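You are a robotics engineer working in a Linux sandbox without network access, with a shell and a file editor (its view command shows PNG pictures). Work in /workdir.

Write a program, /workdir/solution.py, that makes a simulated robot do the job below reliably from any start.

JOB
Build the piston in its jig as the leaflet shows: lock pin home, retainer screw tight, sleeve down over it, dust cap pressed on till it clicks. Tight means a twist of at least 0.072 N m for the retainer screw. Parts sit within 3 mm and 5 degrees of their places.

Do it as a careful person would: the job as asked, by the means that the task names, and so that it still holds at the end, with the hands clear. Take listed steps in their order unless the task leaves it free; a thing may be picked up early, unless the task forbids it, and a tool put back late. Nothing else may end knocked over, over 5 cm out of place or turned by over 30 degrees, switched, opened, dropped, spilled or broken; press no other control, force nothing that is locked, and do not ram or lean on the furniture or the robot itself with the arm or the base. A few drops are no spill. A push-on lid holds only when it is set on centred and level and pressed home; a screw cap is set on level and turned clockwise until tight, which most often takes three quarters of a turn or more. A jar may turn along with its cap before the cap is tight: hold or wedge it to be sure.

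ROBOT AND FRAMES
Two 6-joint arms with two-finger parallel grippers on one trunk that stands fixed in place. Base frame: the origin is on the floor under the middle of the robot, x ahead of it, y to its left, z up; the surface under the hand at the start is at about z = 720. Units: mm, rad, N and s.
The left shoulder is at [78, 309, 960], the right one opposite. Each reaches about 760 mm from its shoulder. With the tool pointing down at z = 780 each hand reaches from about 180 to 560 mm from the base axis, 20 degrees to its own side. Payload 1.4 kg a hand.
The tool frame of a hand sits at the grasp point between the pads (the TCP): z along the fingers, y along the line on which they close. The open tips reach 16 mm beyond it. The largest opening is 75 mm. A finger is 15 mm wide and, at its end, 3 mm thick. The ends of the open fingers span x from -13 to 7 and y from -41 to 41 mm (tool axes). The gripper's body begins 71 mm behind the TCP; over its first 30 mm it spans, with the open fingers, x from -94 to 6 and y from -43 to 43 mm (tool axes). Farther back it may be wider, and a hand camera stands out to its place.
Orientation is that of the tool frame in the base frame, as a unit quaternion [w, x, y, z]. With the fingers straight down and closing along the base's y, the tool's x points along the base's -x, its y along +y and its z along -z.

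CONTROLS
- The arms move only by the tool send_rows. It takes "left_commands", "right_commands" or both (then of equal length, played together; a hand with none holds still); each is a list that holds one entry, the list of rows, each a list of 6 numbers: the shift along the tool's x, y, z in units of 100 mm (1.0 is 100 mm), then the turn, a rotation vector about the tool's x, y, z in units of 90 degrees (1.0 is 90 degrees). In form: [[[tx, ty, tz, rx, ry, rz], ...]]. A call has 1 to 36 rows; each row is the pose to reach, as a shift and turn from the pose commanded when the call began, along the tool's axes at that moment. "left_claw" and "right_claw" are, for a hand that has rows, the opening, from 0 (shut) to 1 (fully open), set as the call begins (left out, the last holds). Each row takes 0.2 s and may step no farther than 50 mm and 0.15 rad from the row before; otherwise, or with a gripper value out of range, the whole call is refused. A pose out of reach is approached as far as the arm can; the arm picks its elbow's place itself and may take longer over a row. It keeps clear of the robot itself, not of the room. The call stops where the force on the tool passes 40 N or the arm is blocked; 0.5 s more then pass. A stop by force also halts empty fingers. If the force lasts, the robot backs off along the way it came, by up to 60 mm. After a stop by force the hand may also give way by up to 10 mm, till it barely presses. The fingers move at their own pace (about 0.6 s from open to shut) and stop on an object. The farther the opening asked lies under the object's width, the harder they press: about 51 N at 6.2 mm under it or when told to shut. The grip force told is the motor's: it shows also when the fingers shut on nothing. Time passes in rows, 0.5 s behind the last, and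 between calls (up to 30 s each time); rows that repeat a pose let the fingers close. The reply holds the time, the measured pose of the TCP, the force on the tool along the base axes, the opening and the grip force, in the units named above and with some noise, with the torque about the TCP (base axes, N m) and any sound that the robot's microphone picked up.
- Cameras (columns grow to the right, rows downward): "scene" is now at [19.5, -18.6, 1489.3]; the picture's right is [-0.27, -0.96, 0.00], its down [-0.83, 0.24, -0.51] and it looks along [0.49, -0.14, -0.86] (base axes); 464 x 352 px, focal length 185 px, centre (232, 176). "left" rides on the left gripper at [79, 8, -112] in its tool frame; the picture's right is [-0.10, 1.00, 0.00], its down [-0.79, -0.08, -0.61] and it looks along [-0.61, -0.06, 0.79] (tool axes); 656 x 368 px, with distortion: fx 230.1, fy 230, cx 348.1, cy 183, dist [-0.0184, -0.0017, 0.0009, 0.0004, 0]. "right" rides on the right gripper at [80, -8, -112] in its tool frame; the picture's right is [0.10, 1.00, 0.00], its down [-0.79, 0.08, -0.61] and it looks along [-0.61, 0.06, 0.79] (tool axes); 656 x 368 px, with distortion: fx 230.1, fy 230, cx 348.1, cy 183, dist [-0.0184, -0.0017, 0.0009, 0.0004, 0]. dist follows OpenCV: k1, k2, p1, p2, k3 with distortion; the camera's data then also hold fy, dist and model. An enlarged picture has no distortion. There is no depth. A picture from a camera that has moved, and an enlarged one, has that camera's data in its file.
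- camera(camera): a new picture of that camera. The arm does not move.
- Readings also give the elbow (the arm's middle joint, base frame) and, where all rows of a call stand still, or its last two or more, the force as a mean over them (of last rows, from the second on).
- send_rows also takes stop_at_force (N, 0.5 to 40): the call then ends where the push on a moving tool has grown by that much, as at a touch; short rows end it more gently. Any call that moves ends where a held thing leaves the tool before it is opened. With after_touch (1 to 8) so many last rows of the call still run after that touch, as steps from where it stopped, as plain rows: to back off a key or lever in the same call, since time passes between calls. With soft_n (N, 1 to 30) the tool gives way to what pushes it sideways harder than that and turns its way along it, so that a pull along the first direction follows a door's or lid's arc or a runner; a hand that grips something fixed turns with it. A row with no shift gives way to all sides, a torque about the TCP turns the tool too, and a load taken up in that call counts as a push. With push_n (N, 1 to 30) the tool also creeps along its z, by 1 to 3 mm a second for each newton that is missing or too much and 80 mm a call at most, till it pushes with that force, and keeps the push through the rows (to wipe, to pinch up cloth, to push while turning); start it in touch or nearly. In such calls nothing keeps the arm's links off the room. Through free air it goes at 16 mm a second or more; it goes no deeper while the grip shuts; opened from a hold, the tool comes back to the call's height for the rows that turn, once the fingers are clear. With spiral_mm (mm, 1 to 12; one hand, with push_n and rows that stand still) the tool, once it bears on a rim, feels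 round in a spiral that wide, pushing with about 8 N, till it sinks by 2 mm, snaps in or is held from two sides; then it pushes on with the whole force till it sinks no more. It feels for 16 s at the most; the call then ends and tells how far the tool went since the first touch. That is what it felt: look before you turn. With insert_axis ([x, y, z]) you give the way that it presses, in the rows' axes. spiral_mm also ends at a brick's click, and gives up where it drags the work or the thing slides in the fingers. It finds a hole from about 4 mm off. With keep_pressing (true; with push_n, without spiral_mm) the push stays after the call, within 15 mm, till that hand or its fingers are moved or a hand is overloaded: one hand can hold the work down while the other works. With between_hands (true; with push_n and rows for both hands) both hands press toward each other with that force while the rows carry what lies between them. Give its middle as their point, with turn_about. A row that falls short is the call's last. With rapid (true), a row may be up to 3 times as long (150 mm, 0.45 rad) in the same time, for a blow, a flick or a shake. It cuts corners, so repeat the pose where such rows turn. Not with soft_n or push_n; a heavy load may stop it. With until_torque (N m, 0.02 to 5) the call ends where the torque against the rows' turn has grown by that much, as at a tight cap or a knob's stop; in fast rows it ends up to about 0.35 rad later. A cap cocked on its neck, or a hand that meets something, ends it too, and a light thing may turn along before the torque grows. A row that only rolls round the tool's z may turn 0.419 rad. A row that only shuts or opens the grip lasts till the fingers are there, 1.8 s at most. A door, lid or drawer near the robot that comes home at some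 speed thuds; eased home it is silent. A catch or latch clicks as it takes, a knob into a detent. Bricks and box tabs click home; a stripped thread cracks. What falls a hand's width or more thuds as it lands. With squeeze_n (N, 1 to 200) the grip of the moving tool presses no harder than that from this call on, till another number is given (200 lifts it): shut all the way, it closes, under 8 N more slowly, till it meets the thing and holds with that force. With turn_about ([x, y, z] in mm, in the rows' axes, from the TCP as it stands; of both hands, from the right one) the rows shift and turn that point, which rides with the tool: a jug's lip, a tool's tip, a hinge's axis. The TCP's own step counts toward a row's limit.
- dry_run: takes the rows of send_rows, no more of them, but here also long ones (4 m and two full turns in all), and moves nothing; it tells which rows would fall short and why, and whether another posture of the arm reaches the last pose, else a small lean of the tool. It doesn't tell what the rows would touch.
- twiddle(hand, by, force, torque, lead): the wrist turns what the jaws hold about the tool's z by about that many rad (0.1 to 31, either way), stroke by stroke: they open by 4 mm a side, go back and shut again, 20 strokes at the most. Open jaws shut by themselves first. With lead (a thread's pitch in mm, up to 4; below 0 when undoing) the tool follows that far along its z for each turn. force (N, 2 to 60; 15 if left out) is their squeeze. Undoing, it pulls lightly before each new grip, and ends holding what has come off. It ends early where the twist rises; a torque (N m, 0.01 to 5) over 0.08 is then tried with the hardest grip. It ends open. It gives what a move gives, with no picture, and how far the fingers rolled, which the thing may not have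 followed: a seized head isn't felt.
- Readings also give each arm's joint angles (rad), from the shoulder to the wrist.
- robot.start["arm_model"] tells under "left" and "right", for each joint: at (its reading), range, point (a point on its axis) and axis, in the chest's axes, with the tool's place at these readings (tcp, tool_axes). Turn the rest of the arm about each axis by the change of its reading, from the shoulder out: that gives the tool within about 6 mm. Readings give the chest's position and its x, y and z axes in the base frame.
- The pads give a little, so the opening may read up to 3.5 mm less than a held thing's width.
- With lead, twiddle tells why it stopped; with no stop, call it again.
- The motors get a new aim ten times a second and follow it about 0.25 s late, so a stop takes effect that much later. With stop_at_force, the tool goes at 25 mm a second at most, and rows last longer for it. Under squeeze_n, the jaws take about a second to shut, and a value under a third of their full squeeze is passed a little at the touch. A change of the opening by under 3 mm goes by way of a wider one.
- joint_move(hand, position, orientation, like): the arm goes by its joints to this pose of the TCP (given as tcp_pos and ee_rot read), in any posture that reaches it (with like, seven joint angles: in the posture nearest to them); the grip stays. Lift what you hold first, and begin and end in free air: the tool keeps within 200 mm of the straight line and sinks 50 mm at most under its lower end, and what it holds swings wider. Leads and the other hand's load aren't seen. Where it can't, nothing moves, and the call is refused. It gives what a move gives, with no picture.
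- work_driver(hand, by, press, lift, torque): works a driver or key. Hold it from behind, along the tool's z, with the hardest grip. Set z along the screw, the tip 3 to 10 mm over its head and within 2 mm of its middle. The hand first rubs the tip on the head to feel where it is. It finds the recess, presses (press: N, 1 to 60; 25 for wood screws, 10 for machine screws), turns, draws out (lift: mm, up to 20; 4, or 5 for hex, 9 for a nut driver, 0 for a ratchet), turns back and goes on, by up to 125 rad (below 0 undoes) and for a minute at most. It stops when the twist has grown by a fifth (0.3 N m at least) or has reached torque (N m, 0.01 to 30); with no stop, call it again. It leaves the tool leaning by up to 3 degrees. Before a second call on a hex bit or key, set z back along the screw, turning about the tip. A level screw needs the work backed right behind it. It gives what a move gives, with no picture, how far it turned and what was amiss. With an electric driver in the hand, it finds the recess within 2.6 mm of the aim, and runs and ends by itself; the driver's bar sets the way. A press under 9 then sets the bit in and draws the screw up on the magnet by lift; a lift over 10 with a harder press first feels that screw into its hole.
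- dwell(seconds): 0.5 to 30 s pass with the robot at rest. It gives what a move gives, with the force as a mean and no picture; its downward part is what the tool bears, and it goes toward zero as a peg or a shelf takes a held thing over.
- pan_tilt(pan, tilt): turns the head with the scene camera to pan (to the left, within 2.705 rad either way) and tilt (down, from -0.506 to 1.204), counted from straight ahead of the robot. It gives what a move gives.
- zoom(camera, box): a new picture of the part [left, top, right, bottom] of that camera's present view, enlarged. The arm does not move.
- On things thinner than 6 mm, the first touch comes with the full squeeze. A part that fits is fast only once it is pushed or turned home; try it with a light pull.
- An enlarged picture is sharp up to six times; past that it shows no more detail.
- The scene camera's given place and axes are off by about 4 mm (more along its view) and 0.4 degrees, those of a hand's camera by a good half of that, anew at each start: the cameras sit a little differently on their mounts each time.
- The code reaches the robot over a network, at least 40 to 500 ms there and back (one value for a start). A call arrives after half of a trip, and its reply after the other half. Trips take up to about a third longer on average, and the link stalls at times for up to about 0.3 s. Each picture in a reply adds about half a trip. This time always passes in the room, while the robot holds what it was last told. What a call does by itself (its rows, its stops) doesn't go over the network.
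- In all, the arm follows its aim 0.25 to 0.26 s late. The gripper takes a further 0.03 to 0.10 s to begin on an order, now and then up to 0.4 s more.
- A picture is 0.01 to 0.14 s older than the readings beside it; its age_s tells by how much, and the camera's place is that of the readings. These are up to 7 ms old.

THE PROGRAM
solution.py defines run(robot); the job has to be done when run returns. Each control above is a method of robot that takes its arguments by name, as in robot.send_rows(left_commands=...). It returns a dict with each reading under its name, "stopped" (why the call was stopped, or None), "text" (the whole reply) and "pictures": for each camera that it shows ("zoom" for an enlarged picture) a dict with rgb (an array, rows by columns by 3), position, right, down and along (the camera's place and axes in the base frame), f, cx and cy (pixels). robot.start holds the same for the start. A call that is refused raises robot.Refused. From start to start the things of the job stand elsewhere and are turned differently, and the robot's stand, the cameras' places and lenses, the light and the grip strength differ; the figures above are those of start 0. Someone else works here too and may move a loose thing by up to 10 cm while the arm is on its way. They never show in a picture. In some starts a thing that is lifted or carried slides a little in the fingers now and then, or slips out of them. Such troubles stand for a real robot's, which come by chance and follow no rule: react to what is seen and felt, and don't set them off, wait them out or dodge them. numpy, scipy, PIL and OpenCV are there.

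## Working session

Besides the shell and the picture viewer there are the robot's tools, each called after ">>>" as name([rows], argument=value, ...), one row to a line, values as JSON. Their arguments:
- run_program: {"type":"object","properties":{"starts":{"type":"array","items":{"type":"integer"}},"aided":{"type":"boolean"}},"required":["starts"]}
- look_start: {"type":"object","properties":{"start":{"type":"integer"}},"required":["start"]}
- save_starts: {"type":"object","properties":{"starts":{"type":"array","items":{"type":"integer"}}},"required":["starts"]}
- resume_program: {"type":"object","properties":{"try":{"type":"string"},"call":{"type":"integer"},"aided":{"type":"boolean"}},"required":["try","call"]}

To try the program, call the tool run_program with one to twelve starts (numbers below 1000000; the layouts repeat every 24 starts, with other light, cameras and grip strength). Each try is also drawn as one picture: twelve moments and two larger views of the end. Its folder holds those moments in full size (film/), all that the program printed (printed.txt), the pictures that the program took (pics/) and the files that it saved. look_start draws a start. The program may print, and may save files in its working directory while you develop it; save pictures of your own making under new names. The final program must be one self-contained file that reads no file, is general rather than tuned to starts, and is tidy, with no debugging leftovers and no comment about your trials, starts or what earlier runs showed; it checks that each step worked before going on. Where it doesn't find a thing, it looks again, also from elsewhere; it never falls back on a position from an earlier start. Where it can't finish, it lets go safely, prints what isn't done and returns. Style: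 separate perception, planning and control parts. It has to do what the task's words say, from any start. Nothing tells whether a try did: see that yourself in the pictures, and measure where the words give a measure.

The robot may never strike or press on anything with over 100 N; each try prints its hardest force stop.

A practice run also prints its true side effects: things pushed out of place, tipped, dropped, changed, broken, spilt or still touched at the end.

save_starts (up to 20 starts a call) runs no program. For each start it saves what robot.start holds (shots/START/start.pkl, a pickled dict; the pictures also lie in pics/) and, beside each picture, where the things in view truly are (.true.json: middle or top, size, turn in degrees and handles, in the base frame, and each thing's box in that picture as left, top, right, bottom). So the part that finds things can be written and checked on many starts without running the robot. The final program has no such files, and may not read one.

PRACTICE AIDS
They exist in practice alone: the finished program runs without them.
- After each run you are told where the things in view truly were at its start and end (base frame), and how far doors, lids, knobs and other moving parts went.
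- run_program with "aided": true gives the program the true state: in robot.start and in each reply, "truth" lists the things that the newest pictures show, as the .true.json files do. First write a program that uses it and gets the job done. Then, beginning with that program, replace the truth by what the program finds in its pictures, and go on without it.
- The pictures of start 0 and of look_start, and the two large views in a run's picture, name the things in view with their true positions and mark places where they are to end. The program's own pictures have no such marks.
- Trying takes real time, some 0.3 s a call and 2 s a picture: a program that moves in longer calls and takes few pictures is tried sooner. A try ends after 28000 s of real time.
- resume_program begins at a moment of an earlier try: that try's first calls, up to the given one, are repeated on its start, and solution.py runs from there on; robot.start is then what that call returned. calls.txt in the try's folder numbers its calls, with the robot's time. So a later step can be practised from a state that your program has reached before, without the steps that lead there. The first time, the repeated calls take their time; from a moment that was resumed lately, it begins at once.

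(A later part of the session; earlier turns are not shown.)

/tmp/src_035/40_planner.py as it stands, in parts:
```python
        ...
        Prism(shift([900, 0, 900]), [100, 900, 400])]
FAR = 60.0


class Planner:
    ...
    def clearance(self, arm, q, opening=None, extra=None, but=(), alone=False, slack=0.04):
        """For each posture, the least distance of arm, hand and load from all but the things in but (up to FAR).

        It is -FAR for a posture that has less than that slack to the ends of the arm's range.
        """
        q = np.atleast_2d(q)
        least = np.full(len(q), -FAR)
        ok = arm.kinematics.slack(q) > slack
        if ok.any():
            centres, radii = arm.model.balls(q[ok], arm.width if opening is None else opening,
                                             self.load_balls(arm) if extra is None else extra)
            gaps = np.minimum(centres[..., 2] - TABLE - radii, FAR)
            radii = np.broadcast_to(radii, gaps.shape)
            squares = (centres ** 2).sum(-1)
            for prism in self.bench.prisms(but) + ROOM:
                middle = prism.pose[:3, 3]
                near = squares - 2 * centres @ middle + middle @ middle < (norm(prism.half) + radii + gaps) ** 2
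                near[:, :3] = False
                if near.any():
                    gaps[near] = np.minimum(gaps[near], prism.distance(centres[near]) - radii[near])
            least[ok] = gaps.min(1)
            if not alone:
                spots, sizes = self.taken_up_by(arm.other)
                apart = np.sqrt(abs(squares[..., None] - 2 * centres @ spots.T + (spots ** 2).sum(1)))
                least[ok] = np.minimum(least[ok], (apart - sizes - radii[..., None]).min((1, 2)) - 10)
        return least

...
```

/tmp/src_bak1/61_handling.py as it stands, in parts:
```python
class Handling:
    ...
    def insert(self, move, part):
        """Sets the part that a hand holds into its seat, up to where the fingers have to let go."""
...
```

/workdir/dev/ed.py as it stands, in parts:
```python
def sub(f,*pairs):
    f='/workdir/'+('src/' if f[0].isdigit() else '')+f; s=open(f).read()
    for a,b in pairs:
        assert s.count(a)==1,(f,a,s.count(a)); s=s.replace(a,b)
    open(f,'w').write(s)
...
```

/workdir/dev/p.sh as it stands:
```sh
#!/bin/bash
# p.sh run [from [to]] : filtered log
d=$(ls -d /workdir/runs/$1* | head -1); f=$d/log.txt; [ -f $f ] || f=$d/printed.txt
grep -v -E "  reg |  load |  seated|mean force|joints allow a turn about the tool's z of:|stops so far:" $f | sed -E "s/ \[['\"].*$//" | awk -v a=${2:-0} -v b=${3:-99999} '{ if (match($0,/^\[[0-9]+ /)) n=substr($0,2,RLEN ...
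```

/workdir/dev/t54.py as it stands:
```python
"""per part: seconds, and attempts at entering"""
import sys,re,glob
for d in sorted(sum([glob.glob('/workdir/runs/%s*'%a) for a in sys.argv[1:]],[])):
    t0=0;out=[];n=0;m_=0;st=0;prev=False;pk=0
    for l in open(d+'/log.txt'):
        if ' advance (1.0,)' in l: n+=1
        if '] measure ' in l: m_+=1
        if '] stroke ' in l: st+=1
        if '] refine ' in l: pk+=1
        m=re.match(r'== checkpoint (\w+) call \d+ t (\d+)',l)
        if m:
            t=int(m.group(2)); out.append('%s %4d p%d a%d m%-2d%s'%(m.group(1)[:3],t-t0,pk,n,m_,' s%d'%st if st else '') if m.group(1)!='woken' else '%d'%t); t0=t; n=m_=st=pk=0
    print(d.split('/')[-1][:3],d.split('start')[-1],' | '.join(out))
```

```bash
cd /workdir; cat src/61_handling.py src/62_fitting.py src/70_job.py
```

```text
class Handling:
    """Picks parts up and lays them down."""

    SIGHTS = (50, 65, 80, 95, GraspPlanner.LIFT)
    TIPS = 12 * Z

    def __init__(self, cell):
        self.cell, self.bench, self.eyes, self.planner = cell, cell.bench, cell.eyes, cell.planner
        self.move, self.origin = None, None

    def fetch(self, part):
        """Ends with the part in a hand that can seat it; gives that hand's move."""
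        self.cell.look_round()
        for _ in range(7):
            move = self.approach(part)
            self.pick_up(move)
            if move.seats:
                return move
            self.lay_down(move, move.goal)
            if move.topples:
                self.eyes.forget(move.part.name)
        raise Trouble(f"the {part.name} does not come to lie so that it can be taken")

    def approach(self, part):
        """Chooses a move and looks at its part from above, until the look bears the choice out."""
        for _ in range(5):
            if part.name not in self.bench.poses:
                self.cell.search(part.name)
            move = self.cell.grasps.choose(part)
            arm, name = move.arm, move.part.name
            believed = move.tool_on(self.bench.poses[name])
            self.hover(arm, believed, move.opening)
            if not self.eyes.examine(arm, name):
                self.eyes.forget(name)
                self.cell.search(name)
                continue
            change = untwist(inv(believed) @ move.tool_on(self.bench.poses[name]))
            if norm(change[:3]) < 12 and norm(change[3:]) < 6 * DEG:
                return move
        raise Trouble(f"the {part.name} is not to be found")

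    def hover(self, arm, T, least):
        """Brings a hand over the pose T, with the jaws wide open for a free view if there is room for that."""
        self.cell.park(arm.other)
        above = arm.model.solve(np.array([raised(T, height) for height in self.SIGHTS]))
        opening = OPEN if self.planner.clearance(arm, above[:-1], OPEN).max() > 7 else least
        if abs(arm.width - opening) > 3:
            arm.set_jaws(opening)
        self.cell.go(arm, above[np.minimum(self.planner.clearance(arm, above), 7).argmax()])

    def reach_in(self, move, T):
        """Brings the open fingers round a part; where a straight move misses, one joint alone carries them in."""
        arm, hold = move.arm, move.hold
        way = unit(T[:3, 3] - raised(T, 1)[:3, 3])
        lead, rate = arm.lead_joint(self.TIPS, way)
        arc = arm.reach_for(T) - np.outer(np.linspace(0, 13, 7), np.eye(6)[lead] * rate)
        room, blocked = self.planner.clearance(arm, arc, extra=NO_BALLS, alone=True), 0
        for attempt in range(7):
            if attempt:
                arm.line(raised(T, 14), 40)
            if attempt and room.min() > -0.3 and room[-1] > 4:
                arm.line_up(T, self.TIPS, way, 13, (hold.leeway / 2, 2 * DEG))
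                arm.advance(T, self.TIPS, way, -3, free=True)
            else:
                arm.line(raised(T, 1), 30)
            for _ in range(2):
                if arm.behind(T, self.TIPS, way) > 1:
                    arm.advance(T, self.TIPS, way, -0.3)
            left = arm.behind(T, self.TIPS, way)
            miss = place(T, self.TIPS) - place(arm.tool, self.TIPS) - np.clip(left, 0, hold.grounded) * way
            if norm(miss) < hold.leeway * (1 + 0.12 * attempt):
                return
            blocked += left > hold.grounded + hold.leeway + 1.5
            if blocked == 3:
                break
        raise Trouble(f"the fingers do not get round the {move.part.name}")

    def pick_up(self, move):
        arm, name = move.arm, move.part.name
        T = move.tool_on(self.bench.poses[name])
        arm.line(raised(T, GraspPlanner.LIFT), opening=move.opening)
        arm.line(raised(T, 12), 40)
        self.eyes.refine(arm, name)
        T = move.tool_on(self.bench.poses[name])
        self.reach_in(move, T)
        arm.set_jaws(0, squeeze_n=move.part.squeeze)
        if not -4.5 < arm.width - move.hold.width < 2.5:
            self.let_go(arm, move.opening)
            raise Trouble(f"the fingers did not shut on the {name} as they should")
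        del self.bench.poses[name]
        self.move, self.origin = move, T @ inv(move.grasp)
        grip = inv(arm.tool) @ self.origin
        arm.load, arm.grip = name, shift(-place(grip @ move.grasp, self.TIPS) * Y) @ grip
        arm.draw_back(shift(GraspPlanner.LIFT * Z) @ arm.tool)
        self.eyes.check_grip(arm)

    def let_go(self, arm, opening):
        """Opens the fingers and draws them away from what they held."""
        arm.relax()
        if arm.load:
            self.bench.poses[arm.load] = arm.tool @ arm.grip
        arm.load = None
        arm.set_jaws(opening)
        arm.draw_back(raised(arm.tool, GraspPlanner.LIFT + 10))

    def lay_down(self, move, goal):
        arm, grasps = move.arm, self.cell.grasps
        self.cell.go(arm, arm.reach_for(shift(grasps.LIFT * Z) @ grasps.letting_go(move, goal)), 150)
        self.eyes.check_grip(arm)
        arm.line(shift(-Z) @ grasps.letting_go(move, goal), 30, False)
        self.let_go(arm, min(move.opening, move.hold.width + 18))
        self.bench.poses[move.part.name] = goal

    def free_hands(self):
        """Puts back what a hand holds, and draws the hands away from the things; gives where a lost part fell."""
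        fell = None
        for arm in self.cell.arms:
            arm.reserved = []
            if arm.load and arm.is_empty:
                fell = place(arm.tool @ arm.grip, KINDS[arm.load].middle)
                self.eyes.last_seen[arm.load] = np.r_[fell[:2], TABLE]
                arm.load = None
            room = self.planner.room(arm, arm.posture)[0]
            if arm.load and room > -1:
                self.lay_down(self.move, self.origin)
            elif arm.load or room < 5:
                self.let_go(arm, arm.width + 12 * bool(arm.load or not arm.is_empty))
        return fell
class Insertion:
    """Sets the part that a hand holds into its seat, up to where the fingers have to let go."""

    GAP = 5.5

    def __init__(self, cell, move):
        self.cell, self.arm, self.part = cell, move.arm, move.part
        self.turn = inv(cell.bench.seat(move.part)) @ move.goal
        self.way = move.goal[:3, :3] @ move.part.inward
        self.observers = []

    def tool_at(self, distance):
        return self.part.before(self.cell.bench.seat(self.part) @ self.turn, distance) @ inv(self.arm.grip)

    @property
    def tip(self):
        return place(self.arm.grip, self.part.tip)

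    @property
    def short(self):
        return self.part.let_go_at(self.arm.grip)

    @property
    def left(self):
        """How far the part still has to go."""
        return self.arm.behind(self.tool_at(0), self.tip, self.way)

    @property
    def aside(self):
        """How far its tip is beside the seat's axis."""
        return norm(np.cross(place(self.tool_at(0), self.tip) - place(self.arm.tool, self.tip), self.way))

    def has_entered(self):
        entry = self.part.entry
        return self.left < max(entry - min(2, entry / 4), min(self.short + 1.2, entry - 0.3)) and self.aside < 3 + entry / 20

    def measure(self):
        cell, arm = self.cell, self.arm
        cell.eyes.measure(arm, self.observers, self.part)
        if cell.planner.clearance(arm, arm.reach_for(self.tool_at(self.short)), extra=NO_BALLS, alone=True)[0] < -1.5:
            raise Trouble(f"the {self.part.name} has turned too far in the fingers")
        if self.short > self.part.entry - 0.7 and not self.has_entered():
            raise Trouble(f"the {self.part.name} sits too deep in the fingers")

    def carry_out(self):
        """Gives the hands that then see the part."""
        cell, arm, part = self.cell, self.arm, self.part
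        if not self.has_entered():
            cell.go(arm, arm.reach_for(self.tool_at(part.entry + 14)), 150)
        for attempt in range(7):
            if attempt % 2 == 0:
                arm.reserved = [arm.reach_for(self.tool_at(part.short))]
                self.observers = cell.watch(arm.other, place(self.tool_at(part.entry + 3), self.tip), [part.on])
                arm.reserved = []
            if not self.has_entered():
                self.enter()
            if self.work_in():
                return [arm, *self.observers]
            self.withdraw()
        raise Trouble(f"the {part.name} does not go in")

    def work_in(self):
        """Feeds the part on as long as it is seen to be on its way in; gives whether the fingers may let go."""
        arm, part = self.arm, self.part
        hopeful = self.has_entered()
        for _ in range(3):
            before = self.left
            if hopeful:
                arm.feed(self.tool_at(self.short), self.tip, self.way, part.force)
            stuck = hopeful and self.left > max(before - 0.5, self.short + 1)
            arm.relax()
            self.measure()
            if self.left < self.short + part.slack and (self.has_entered() or self.aside < part.tolerance[0]):
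                return True
            hopeful = self.has_entered() or self.left < part.entry + 1.5 and self.aside < 2.5 * part.tolerance[0]
            if stuck or not hopeful:
                break
        return False

    def enter(self):
        arm, part = self.arm, self.part
        for content in (1, 1.4, 1.8, 2.2):
            self.measure()
            if not arm.line_up(self.tool_at(max(part.entry - 0.7, self.short)), self.tip, self.way, self.GAP, part.tolerance, content):
                break
        for beyond in (1.0, 3.0):
            if not self.has_entered():
                arm.advance(self.tool_at(max(part.entry - 4, self.short)), self.tip, self.way, beyond)

    def withdraw(self):
        arm, part = self.arm, self.part
        if self.left < part.entry - 4:
            arm.feed(self.tool_at(part.entry - 4), self.tip, -self.way, part.force, enough=3.0)
        arm.relax()
        arm.line(self.tool_at(part.entry + self.GAP + 4), 30, False)


def push_home(cell, part, limit, beyond):
    """Pushes a part into its seat with shut fingers, with up to that force or till it clicks; gives the hand."""
    now = cell.bench.poses[part.name]
    seat = now @ shift(part.inward * cell.bench.misfit(part)[0])
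    move = cell.grasps.choose_push(part, seat)
    arm, way, tips = move.arm, seat[:3, :3] @ part.inward, place(inv(move.grasp), part.shown)
    cell.park(arm.other)
    arm.set_jaws(0, squeeze_n=25)
    cell.go(arm, arm.reach_for(part.before(now, 12) @ move.grasp), 150)
    cell.eyes.set_true(arm)
    arm.line_up(now @ move.grasp, tips, way, 8, (1.2, 2 * DEG))
    arm.feed(part.before(seat, -beyond) @ move.grasp, tips, way, limit, 6.0, until_click=True)
    arm.relax()
    arm.draw_back(part.before(seat, 25) @ move.grasp)
    return arm


class Tightening:
    """Turns the screw home with the fingertips, stroke by stroke; they slide on its head before harm is done."""

    SQUEEZE, OPENING = 46, 21.0
    FREE_TWIST, TIGHT_TWIST = 0.06, 0.06

    def __init__(self, cell):
        self.cell = cell
        self.seat = shift(cell.bench.seat(PARTS["screw"])[:3, 3])
        self.axis = cell.bench.poses["jig"][:3, 3]
        self.arm, long = cell.grasps.choose_stroke(self.seat, cell.arms, 14)
        short = cell.grasps.choose_stroke(self.seat, [self.arm], 6)[1]
        self.long, self.short = inv(self.seat) @ long, inv(self.seat) @ short
        self.drift = np.zeros(3)

    def carry_out(self):
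        """Gives the hand, once three of the last four strokes have met the twist of a tight screw."""
        cell, arm = self.cell, self.arm
        cell.park(arm.other)
        arm.set_jaws(self.OPENING)
        cell.go(arm, arm.reach_for(shift(25 * Z) @ self.seat @ self.long[0]), 150)
        stroke, free, tight, missed = self.long, [self.FREE_TWIST] * 2, [], 0
        arm.line(shift(7 * Z) @ self.seat @ stroke[0], 40)
        for _ in range(60):
            self.seat = cell.eyes.gauge_stack([arm])
            met = self.turn(stroke)
            missed = missed + 1 if met is None else 0
            if met is not None:
                tight.append(met > np.median(free) + self.TIGHT_TWIST)
                free += [met] * (not tight[-1])
            if missed == 3 or sum(tight[-4:]) >= 3:
                break
            stroke = self.short if missed or any(tight[-2:]) else self.long
            self.hover_to(self.seat @ stroke[0])
        arm.draw_back(shift(30 * Z) @ arm.tool)
        if sum(tight[-4:]) < 3:
            raise Trouble("the screw does not come tight")
        return arm

    def hover_to(self, T):
        """Takes the open fingers round the screw's head to just over a pose."""
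        now, axis = self.arm.tool, self.seat[:3, 3]
        poses = between(now, T, 12)
        tips = place(inv(T), axis)
        poses[:, :3, 3] = axis + 5 * Z - poses[:, :3, :3] @ tips
        self.arm.follow(self.arm.reach_for(poses), 280)

    def turn(self, stroke):
        """One stroke, which ends on the jig's axis. Gives the twist at its end, or None if the fingers lost the head."""
        arm, poses, level = self.arm, self.seat @ stroke, np.array([1, 1, 0])
        tips = place(inv(poses[0]), self.seat[:3, 3])
        arm.line_up(poses[0], tips, -Z, 4, (1.2, 3 * DEG))
        for beyond in (0.8, 1.5):
            if arm.behind(poses[0], tips, -Z) > 1.2:
                arm.advance(poses[0], tips, -Z, beyond)
        share = np.arange(len(poses))[:, None] / (len(self.long) - 1)
        way = (self.axis - self.seat[:3, 3]) * level - self.drift
        met = None
        with contextlib.suppress(Stopped):
            arm.set_jaws(0, squeeze_n=self.SQUEEZE)
            if 6.2 < arm.width < 9.8:
                ways = arm.follow(arm.reach_for(shift(share * way) @ poses), 220, False, press=-2 * Z)
                self.drift += 0.4 * (place(arm.tool, tips) - self.axis) * level * (stroke is self.long)
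                met = -arm.twist_felt(tips, ways) if arm.width > 5.5 else None
        arm.set_jaws(self.OPENING)
        return met
# ======================================================================================================
# The job
# ======================================================================================================

class Job:
    """Mounts the parts one after the other, and looks after each try whether it worked."""

    TRIES = 8

    def __init__(self, robot):
        self.cell = Cell(robot)
        self.bench, self.eyes = self.cell.bench, self.cell.eyes
        self.handling = Handling(self.cell)
        self.troubles = (Trouble, robot.Refused)
        self.screw_is_tight = False
        self.finishes = {"pin": self.push_pin, "screw": self.tighten_screw, "cap": self.press_cap}

    def mount(self, part):
        upset = False
        for arm in self.cell.arms:
            arm.clicked = False
        for _ in range(self.TRIES):
            try:
                if upset:
                    self.recover(part)
                upset = False
                if self.work_on(part):
                    self.bench.mount(part)
                    return
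            except self.troubles as trouble:
                print(f"{part.name}: {trouble}")
                self.cell.grasps.failures += [(arm, arm.posture) for arm in self.cell.arms]
                upset = True
        raise Trouble(f"the {part.name} is not home after {self.TRIES} tries")

    def work_on(self, part):
        """Does what is still to be done for a part; gives whether it is then home."""
        finish = self.finishes.get(part.name)
        if not (self.bench.has_entered(part) if finish else self.bench.is_home(part)):
            move = self.handling.fetch(part)
            arms = Insertion(self.cell, move).carry_out()
            self.handling.let_go(move.arm, move.hold.width + 10)
            self.eyes.inspect(arms, part)
        if finish and not (self.bench.has_entered(part) and finish(part)):
            return False
        return self.bench.is_home(part)

    def recover(self, part):
        """Frees the hands, and looks at the seat if the part may be there; elsewhere it has to be looked for."""
        fell, seat = self.handling.free_hands(), self.bench.seat(part)
        if fell is not None and norm(np.cross(fell - seat[:3, 3], seat[:3, 2])) < 25:
            self.bench.poses[part.name] = seat
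        if self.bench.misfit(part)[1] < 25 and self.bench.misfit(part)[0] < part.entry + 20:
            self.look_at(part, [])
        else:
            self.eyes.forget(part.name)

    def look_at(self, part, arms):
        """Measures a part at its seat with the given hands, where they are, and with the others from the side."""
        target = place(self.bench.poses[part.name], part.shown / 2)
        for arm in [arm for arm in self.cell.arms if arm not in arms]:
            arms = arms + self.cell.watch(arm, target, [part.name, part.on])
        self.eyes.inspect(arms, part)

    def push_pin(self, part):
        if not self.bench.is_home(part):
            self.look_at(part, [push_home(self.cell, part, 5, 2.5)])
        return True

    def tighten_screw(self, part):
        if not self.screw_is_tight:
            arm = Tightening(self.cell).carry_out()
            self.screw_is_tight = True
            self.look_at(part, [arm])
        return True

    def press_cap(self, part):
        if not any(arm.clicked for arm in self.cell.arms):
            self.look_at(part, [push_home(self.cell, part, 22, 8)])
        return any(arm.clicked for arm in self.cell.arms)

    def withdraw(self):
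        """Leaves the bench with empty hands."""
        for step in (self.handling.free_hands, self.handling.free_hands, self.cell.park_both):
            try:
                step()
            except self.troubles as trouble:
                print(f"While drawing the hands back: {trouble}")


def run(robot):
    job = Job(robot)
    try:
        job.cell.wake()
        for part in PARTS.values():
            job.mount(part)
    except job.troubles as trouble:
        print(f"Giving up: {trouble}")
    job.withdraw()
    missing = [name for name in PARTS if name not in job.bench.mounted]
    print(f"Not done: {', '.join(missing)}" if missing else "The piston is built.")
```

```bash
cd /workdir; python3 - <<'E'
import sys; sys.path.insert(0,'dev')
from ed import *
sub('40_planner.py',
("""        q = np.atleast_2d(q)
        least = np.full(len(q), -FAR)
""","""        q = np.atleast_2d(q)
        if len(q) > BATCH:
            batches = np.array_split(q, len(q) // BATCH + 1)
            return np.concatenate([self.clearance(arm, batch, opening, extra, but, alone, slack) for batch in batches])
        least = np.full(len(q), -FAR)
"""),
("FAR = 60.0\n","FAR = 60.0\nBATCH = 250\n"))
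E
python3 build.py lib; cd dev; python3 t62.py
```

```text
bare 10
imported 89
loaded 134
lookout        peak   32 MB kept   0  1.0s rss 146 max 145
overlook       peak   17 MB kept   0  0.9s rss 146 max 145
route          peak   15 MB kept   0  0.1s rss 146 max 146
choose pin     peak    1 MB kept   0  1.0s rss 147 max 146
choose seal    peak    2 MB kept   0  1.4s rss 147 max 146
choose screw   peak    2 MB kept   0  2.6s rss 147 max 146
choose cap     peak    2 MB kept   0  1.3s rss 147 max 146
push           peak    1 MB kept   0  0.3s rss 147 max 146
stroke         peak    0 MB kept   0  1.4s rss 147 max 146
survey_again   peak   37 MB kept  12  0.9s rss 150 max 150
likely         peak   40 MB kept   0  16.3s rss 151 max 173
survey         peak   52 MB kept  12  29.4s rss 152 max 174
settle         peak    6 MB kept   0  1.9s rss 152 max 174
tumbled        peak    6 MB kept   0  16.5s rss 152 max 174
slide jig      peak   11 MB kept   2  0.1s rss 152 max 174
fit jig        peak    2 MB kept   0  0.2s rss 152 max 174
```

```bash
cd /workdir; python3 dev/t54.py 035; for s in 87 78 77; do echo == $s; cat runs/035_start$s/printed.txt | head -20; done
```

```text
035 72 151 | rod  107 p1 a1 m5  | pin  165 p1 a1 m4  | sea   93 p1 a1 m3  | ret   74 p1 a1 m3  | scr  562 p1 a1 m3  s18 | sle  234 p1 a2 m10 | cap  175 p1 a1 m4 
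035 74 168 | rod  250 p2 a1 m3  | pin  252 p2 a1 m4  | sea  104 p1 a1 m4  | ret  113 p1 a1 m4  | scr  583 p1 a1 m3  s18 | sle  125 p1 a1 m3  | cap  203 p1 a1 m3 
035 76 162 | rod  185 p2 a1 m5  | pin  155 p1 a1 m3  | sea   85 p1 a1 m3  | ret  124 p1 a1 m4  | scr  628 p1 a1 m3  s20 | sle  134 p1 a1 m5  | cap  129 p1 a1 m4 
035 77 164 | rod  100 p1 a1 m5  | pin  242 p1 a2 m8  | sea   94 p1 a1 m3  | ret   98 p1 a1 m3  | scr  530 p1 a1 m3  s18 | sle  125 p1 a1 m5  | cap  166 p1 a1 m4 
035 78 166 | rod  172 p2 a1 m3  | pin  203 p1 a1 m4  | sea  105 p1 a1 m4  | ret  176 p2 a1 m4  | scr  597 p1 a1 m3  s18 | sle  109 p1 a1 m4  | cap  188 p1 a1 m4 
035 79 155 | rod  138 p2 a1 m4  | pin  177 p1 a1 m4  | sea   91 p1 a1 m3  | ret   91 p1 a1 m5  | scr  582 p1 a1 m4  s20 | sle  110 p1 a1 m4  | cap  181 p1 a1 m5 
035 80 160 | rod  127 p1 a1 m4  | pin  185 p1 a1 m4  | sea   95 p1 a1 m5  | ret  107 p1 a1 m5  | scr  621 p1 a1 m3  s18 | sle  201 p1 a1 m5  | cap  158 p1 a1 m3 
035 81 162 | rod  218 p2 a1 m5  | pin  271 p2 a1 m4  | sea   96 p1 a1 m4  | ret  101 p1 a1 m5  | scr  672 p1 a1 m4  s20 | sle  221 p2 a1 m5  | cap  209 p1 a1 m5 
035 83 148 | rod  152 p2 a1 m5  | pin  237 p2 a1 m5  | sea  107 p1 a1 m4  | ret  135 p1 a1 m3  | scr  546 p1 a1 m4  s18 | sle  112 p1 a1 m3  | cap  171 p1 a1 m4 
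035 84 178 | rod  185 p2 a1 m3 
035 86 147 | rod  337 p3 a1 m6  | pin  178 p1 a1 m5  | sea   98 p1 a1 m4  | ret   78 p1 a1 m3  | scr  578 p1 a1 m4  s19 | sle  121 p1 a1 m4  | cap  177 p1 a1 m4 
035 87 165 | rod  131 p1 a1 m4  | pin  288 p2 a1 m3  | sea  108 p1 a1 m3  | ret  101 p1 a1 m3  | scr  554 p1 a1 m4  s18 | sle  120 p1 a1 m5  | cap  183 p1 a1 m3 
== 87
[131] pin: no free way for the right arm
[683] MOUNTED ['jig', 'rod', 'pin', 'seal', 'retainer', 'screw', 'sleeve', 'cap'] t 1666
== 78
[277] retainer: the right arm was stopped: stopped in row 13 (right hand): the held thing left the tool; the commanded pose is now the measured one
[278] retainer: the retainer slipped out of the fingers
[705] MOUNTED ['jig', 'rod', 'pin', 'seal', 'retainer', 'screw', 'sleeve', 'cap'] t 1733
== 77
[189] pin: the pin has turned too far in the fingers
[696] MOUNTED ['jig', 'rod', 'pin', 'seal', 'retainer', 'screw', 'sleeve', 'cap'] t 1533
```

```bash
cd /workdir; W=175 X="line_up|lean" dev/p.sh 035_start87 100 175
```

```text
[101 284s] measure rod tip [-0.22  0.27  7.64] axis [0.07 1.21] spin 0.1
[103 293s] jaws l 57.1 -> 56.8
[104 296s] line l off [-1.13  1.16 -4.83] rot [ 0.17  0.1  -0.02]
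[108 296s] inspect rod score 0.38 edges 0.53 worst 0.48 col 0.90 [-0.84  0.56  0.05 -0.19 -0.31  0.14] misfit [0.05 1.01 0.37]
== checkpoint rod call 108 t 296 cpu 80
== real 477
[116 314s] choose pin right hold 0 seat cost 4.1 spare 18 skew 0 tilt 22 slope 0 | tilt 29 slope 0
[118 324s] examine pin right  0.46 at [545.47  24.42 729.51] [ 0.92  0.39 -0.1 ] moved [1.72 1.41 0.  ] turn [ 0.09 -0.21  0.05] dz 0.9 scores [0.46 0.46]
[119 329s] line r off [ 0.85 -0.87 -0.89] rot [-0.05 -0.47  0.26]
[120 331s] line r off [-0.33 -1.96 -0.85] rot [-0.34  0.12 -0.  ]
[121 331s] refine pin score 0.45 seen 1.00 moved [-0.16 -1.07  0.  ] turn [-0.01  0.01 -0.07] dz -1.0
[122 334s] line r off [-2.32 -2.71 -3.47] rot [-0.49  0.57 -0.36]
[123 336s] line r off [ -4.62  -4.35 -10.03] rot [-1.14  1.    0.35]
[124 337s] line r off [-1.85 -0.42 -2.41] rot [0.   0.54 0.04]
[127 345s] advance (-3,) off [1.32 1.19 4.8 ] rot [ 0.31 -0.32  0.28]
[128 347s] advance (-0.3,) off [-0.26  0.31  0.68] rot [0.07 0.06 0.32]
[129 349s] jaws r 0 -> 20.7
[130 352s] line r off [-3.64 -2.13 -7.  ] rot [-0.64  0.97 -0.02]
pin: no free way for the right arm
[134 369s] line r off [-1.93  1.03  2.01] rot [ 0.12  0.36 -0.18]
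[136 372s] jaws r 40.5 -> 40.8
[137 375s] line r off [-1.57 -0.21 -1.36] rot [-0.01  0.15  0.06]
[150 382s] likely pin [[534.0, 25.0, 741.0]]
[151 395s] jaws r 75.0 -> 74.6
[153 402s] examine pin right {'fallen': True} 0.49 at [541.61  25.9  729.47] [ 0.92  0.37 -0.11] moved [  7.28   1.31 -11.57] turn [-0.01  0.04 -0.59] dz -1.1 scores [0.49 0.5
[153 402s] choose pin left hold 0 seat cost 4.4 spare 18 skew 0 tilt 22 slope 0 | tilt 29 slope 0
[155 419s] jaws l 75.0 -> 74.7
[157 426s] examine pin left  0.51 at [542.22  25.17 729.47] [ 0.92  0.38 -0.1 ] moved [ 0.61 -0.73  0.  ] turn [ 0.02 -0.06  0.15] dz 0.1 scores [0.51 0.51]
[158 431s] line l off [ 3.68 -2.79  4.74] rot [-0.78 -1.14 -0.39]
[159 434s] line l off [-1.84  0.51 -3.48] rot [0.13 0.49 0.01]
[160 434s] refine pin score 0.46 seen 1.00 moved [-0.49 -0.27  0.  ] turn [-0.08  0.15 -0.14] dz 0.1
[161 436s] line l off [ 0.74 -0.63  1.92] rot [-0.11 -0.13  0.19]
[162 438s] advance (-0.3,) off [-0.32  0.26 -1.87] rot [0.01 0.06 0.26]
[163 440s] jaws l 0 -> 20.9
[164 443s] line l off [ -6.42   5.48 -14.17] rot [1.33 1.74 0.05]
[171 470s] measure pin tip [  7.45   3.06 -76.09] axis [-0.13  1.59] spin 0.4
[172 477s] line l off [-3.03  2.61 -2.86] rot [ 0.88  0.44 -0.31]
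[173 478s] line l off [-1.44  1.43 -2.04] rot [ 0.52  0.16 -0.23]
```

```bash
cd /workdir; W=175 X="line_up|lean" dev/p.sh 035_start78 262 310; W=175 X="line_up|lean" dev/p.sh 035_start77 140 230
```

```text
[263 662s] choose retainer right hold 0 seat cost 2.8 spare 18 skew 0 tilt 10 slope 0 | tilt 10 slope 0
[264 669s] jaws r 75.0 -> 74.9
[266 673s] examine retainer right  0.77 at [ 299.05 -327.7   744.99] [-0.  0.  1.] moved [1.17 0.45 0.  ] turn [-0.21 -0.04 -0.  ] dz -0.4 scores [0.77]
[267 676s] line r off [0.74 1.   0.48] rot [ 0.16 -0.04 -0.39]
[268 679s] line r off [-0.65  0.15 -1.39] rot [ 0.09  0.08 -0.01]
[269 679s] refine retainer score 0.81 seen 1.00 moved [-0.12  0.03  0.  ] turn [-0.06 -0.08  0.  ] dz 0.4
[270 682s] line r off [ 0.97 -0.13  0.32] rot [ 0.17 -0.04 -0.1 ]
[271 685s] advance (-0.3,) off [-0.48  0.29 -0.12] rot [ 0.19  0.32 -0.01]
[272 687s] jaws r 0 -> 42.8
[273 690s] line r off [ 2.55 -0.43  0.24] rot [ 0.02 -0.24 -0.11]
   [reply 275] stopped in row 13 (right hand): the held thing left the tool; the commanded pose is now the measured one heard None False
retainer: the right arm was stopped: stopped in row 13 (right hand): the held thing left the tool; the commanded pose is now the measured one
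retainer: the retainer slipped out of the fingers
[291 704s] likely retainer [[352.0, -292.0, 735.0], [295.0, -246.0, 735.0], [302.0, -330.0, 735.0]]
[292 717s] jaws r 75.0 -> 74.4
[294 721s] examine retainer right {'fallen': True} 0.75 at [ 354.46 -292.94  731.18] [0.37 0.03 0.93] moved [ 2.46 -0.92 -4.17] turn [  25.4  -156.35   -2.73] dz -0.7 scores [
[294 721s] choose retainer right hold 0 seat cost 2.6 spare 18 skew 0 tilt -2 slope 1 | tilt 19 slope 0
[296 731s] examine retainer right  0.76 at [ 353.87 -292.77  731.18] [0.37 0.02 0.93] moved [-0.59  0.17  0.  ] turn [-0.05  0.09 -0.35] dz 0.1 scores [0.76]
[297 734s] line r off [ 1.31  0.72 -0.32] rot [-0.01 -0.46 -0.13]
[298 736s] line r off [-0.73  0.19 -0.48] rot [-0.04 -0.04 -0.01]
[299 736s] refine retainer score 0.81 seen 1.00 moved [0.51 0.58 0.  ] turn [-0.07 -0.17  0.03] dz -0.1
[300 739s] line r off [ 1.01 -0.48  0.68] rot [-0.01 -0.21  0.01]
[301 742s] advance (-0.3,) off [-0.38 -0.5   0.69] rot [0.01 0.15 0.  ]
[302 744s] jaws r 0 -> 42.7
[303 747s] line r off [-2.34  0.19 -2.44] rot [-0.08  0.76  0.08]
[310 761s] measure retainer tip [-2.44 -1.62 20.35] axis [0.17 0.74] spin 79.7
[146 341s] measure pin tip [  3.29  -1.37 -61.5 ] axis [1.59 0.97] spin -0.2
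[151 347s] measure pin tip [  2.2   -2.46 -61.59] axis [ 2.19 -0.48] spin -0.0
[152 354s] advance (1.0,) off [-3.01  0.31 -0.37] rot [ 0.57  1.01 -0.45]
[153 356s] advance (3.0,) off [-3.01  0.79 -0.41] rot [ 0.61  0.96 -0.47]
[158 358s] measure pin tip [ -5.65  -0.78 -56.64] axis [-4.07 -1.07] spin 0.3
[160 366s] line r off [-0.29  0.69  0.54] rot [ 0.21 -0.02  0.07]
[164 366s] measure pin tip [ -0.53   1.12 -66.93] axis [ 0.17 -0.71] spin 0.4
[165 372s] line r off [ 1.84 -0.68  0.87] rot [ 0.07 -0.36 -0.23]
[172 380s] measure pin tip [  0.65  -0.21 -61.95] axis [0.8  0.94] spin -0.4
[178 389s] measure pin tip [  1.28  -2.2  -62.29] axis [0.94 0.26] spin -0.4
[179 396s] advance (1.0,) off [-1.3   1.77  0.88] rot [ 0.48 -0.88  0.19]
[184 406s] feed None left 0.1
[189 407s] measure pin tip [ -1.9   -0.26 -22.3 ] axis [-1.16 -0.05] spin -0.1
pin: the pin has turned too far in the fingers
[191 415s] jaws r 32.1 -> 32.1
[192 418s] line r off [-2.49 -0.75 -2.29] rot [-0.17  0.43  0.05]
[198 433s] inspect pin score 0.39 edges 0.50 worst 0.49 col 0.78 [  0.96  -0.59 -21.97  -1.27  -2.6   -0.08] misfit [21.97  1.13  2.89]
[198 433s] push left cost 7.0 z [ 0.8  -0.2  -0.57] y [0.52 0.71 0.48] lever [1.51]
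[200 444s] jaws l 0 -> 30.1
[218 494s] feed None left 1.7
[220 498s] line l off [ 1.27  1.12 -4.95] rot [ 0.12 -0.07  0.33]
[225 506s] inspect pin score 0.38 edges 0.48 worst 0.43 col 0.84 [ 0.24 -0.15 -0.41  1.83 -0.03 -0.05] misfit [0.41 0.29 1.83]
== checkpoint pin call 225 t 506 cpu 120
== real 727
```

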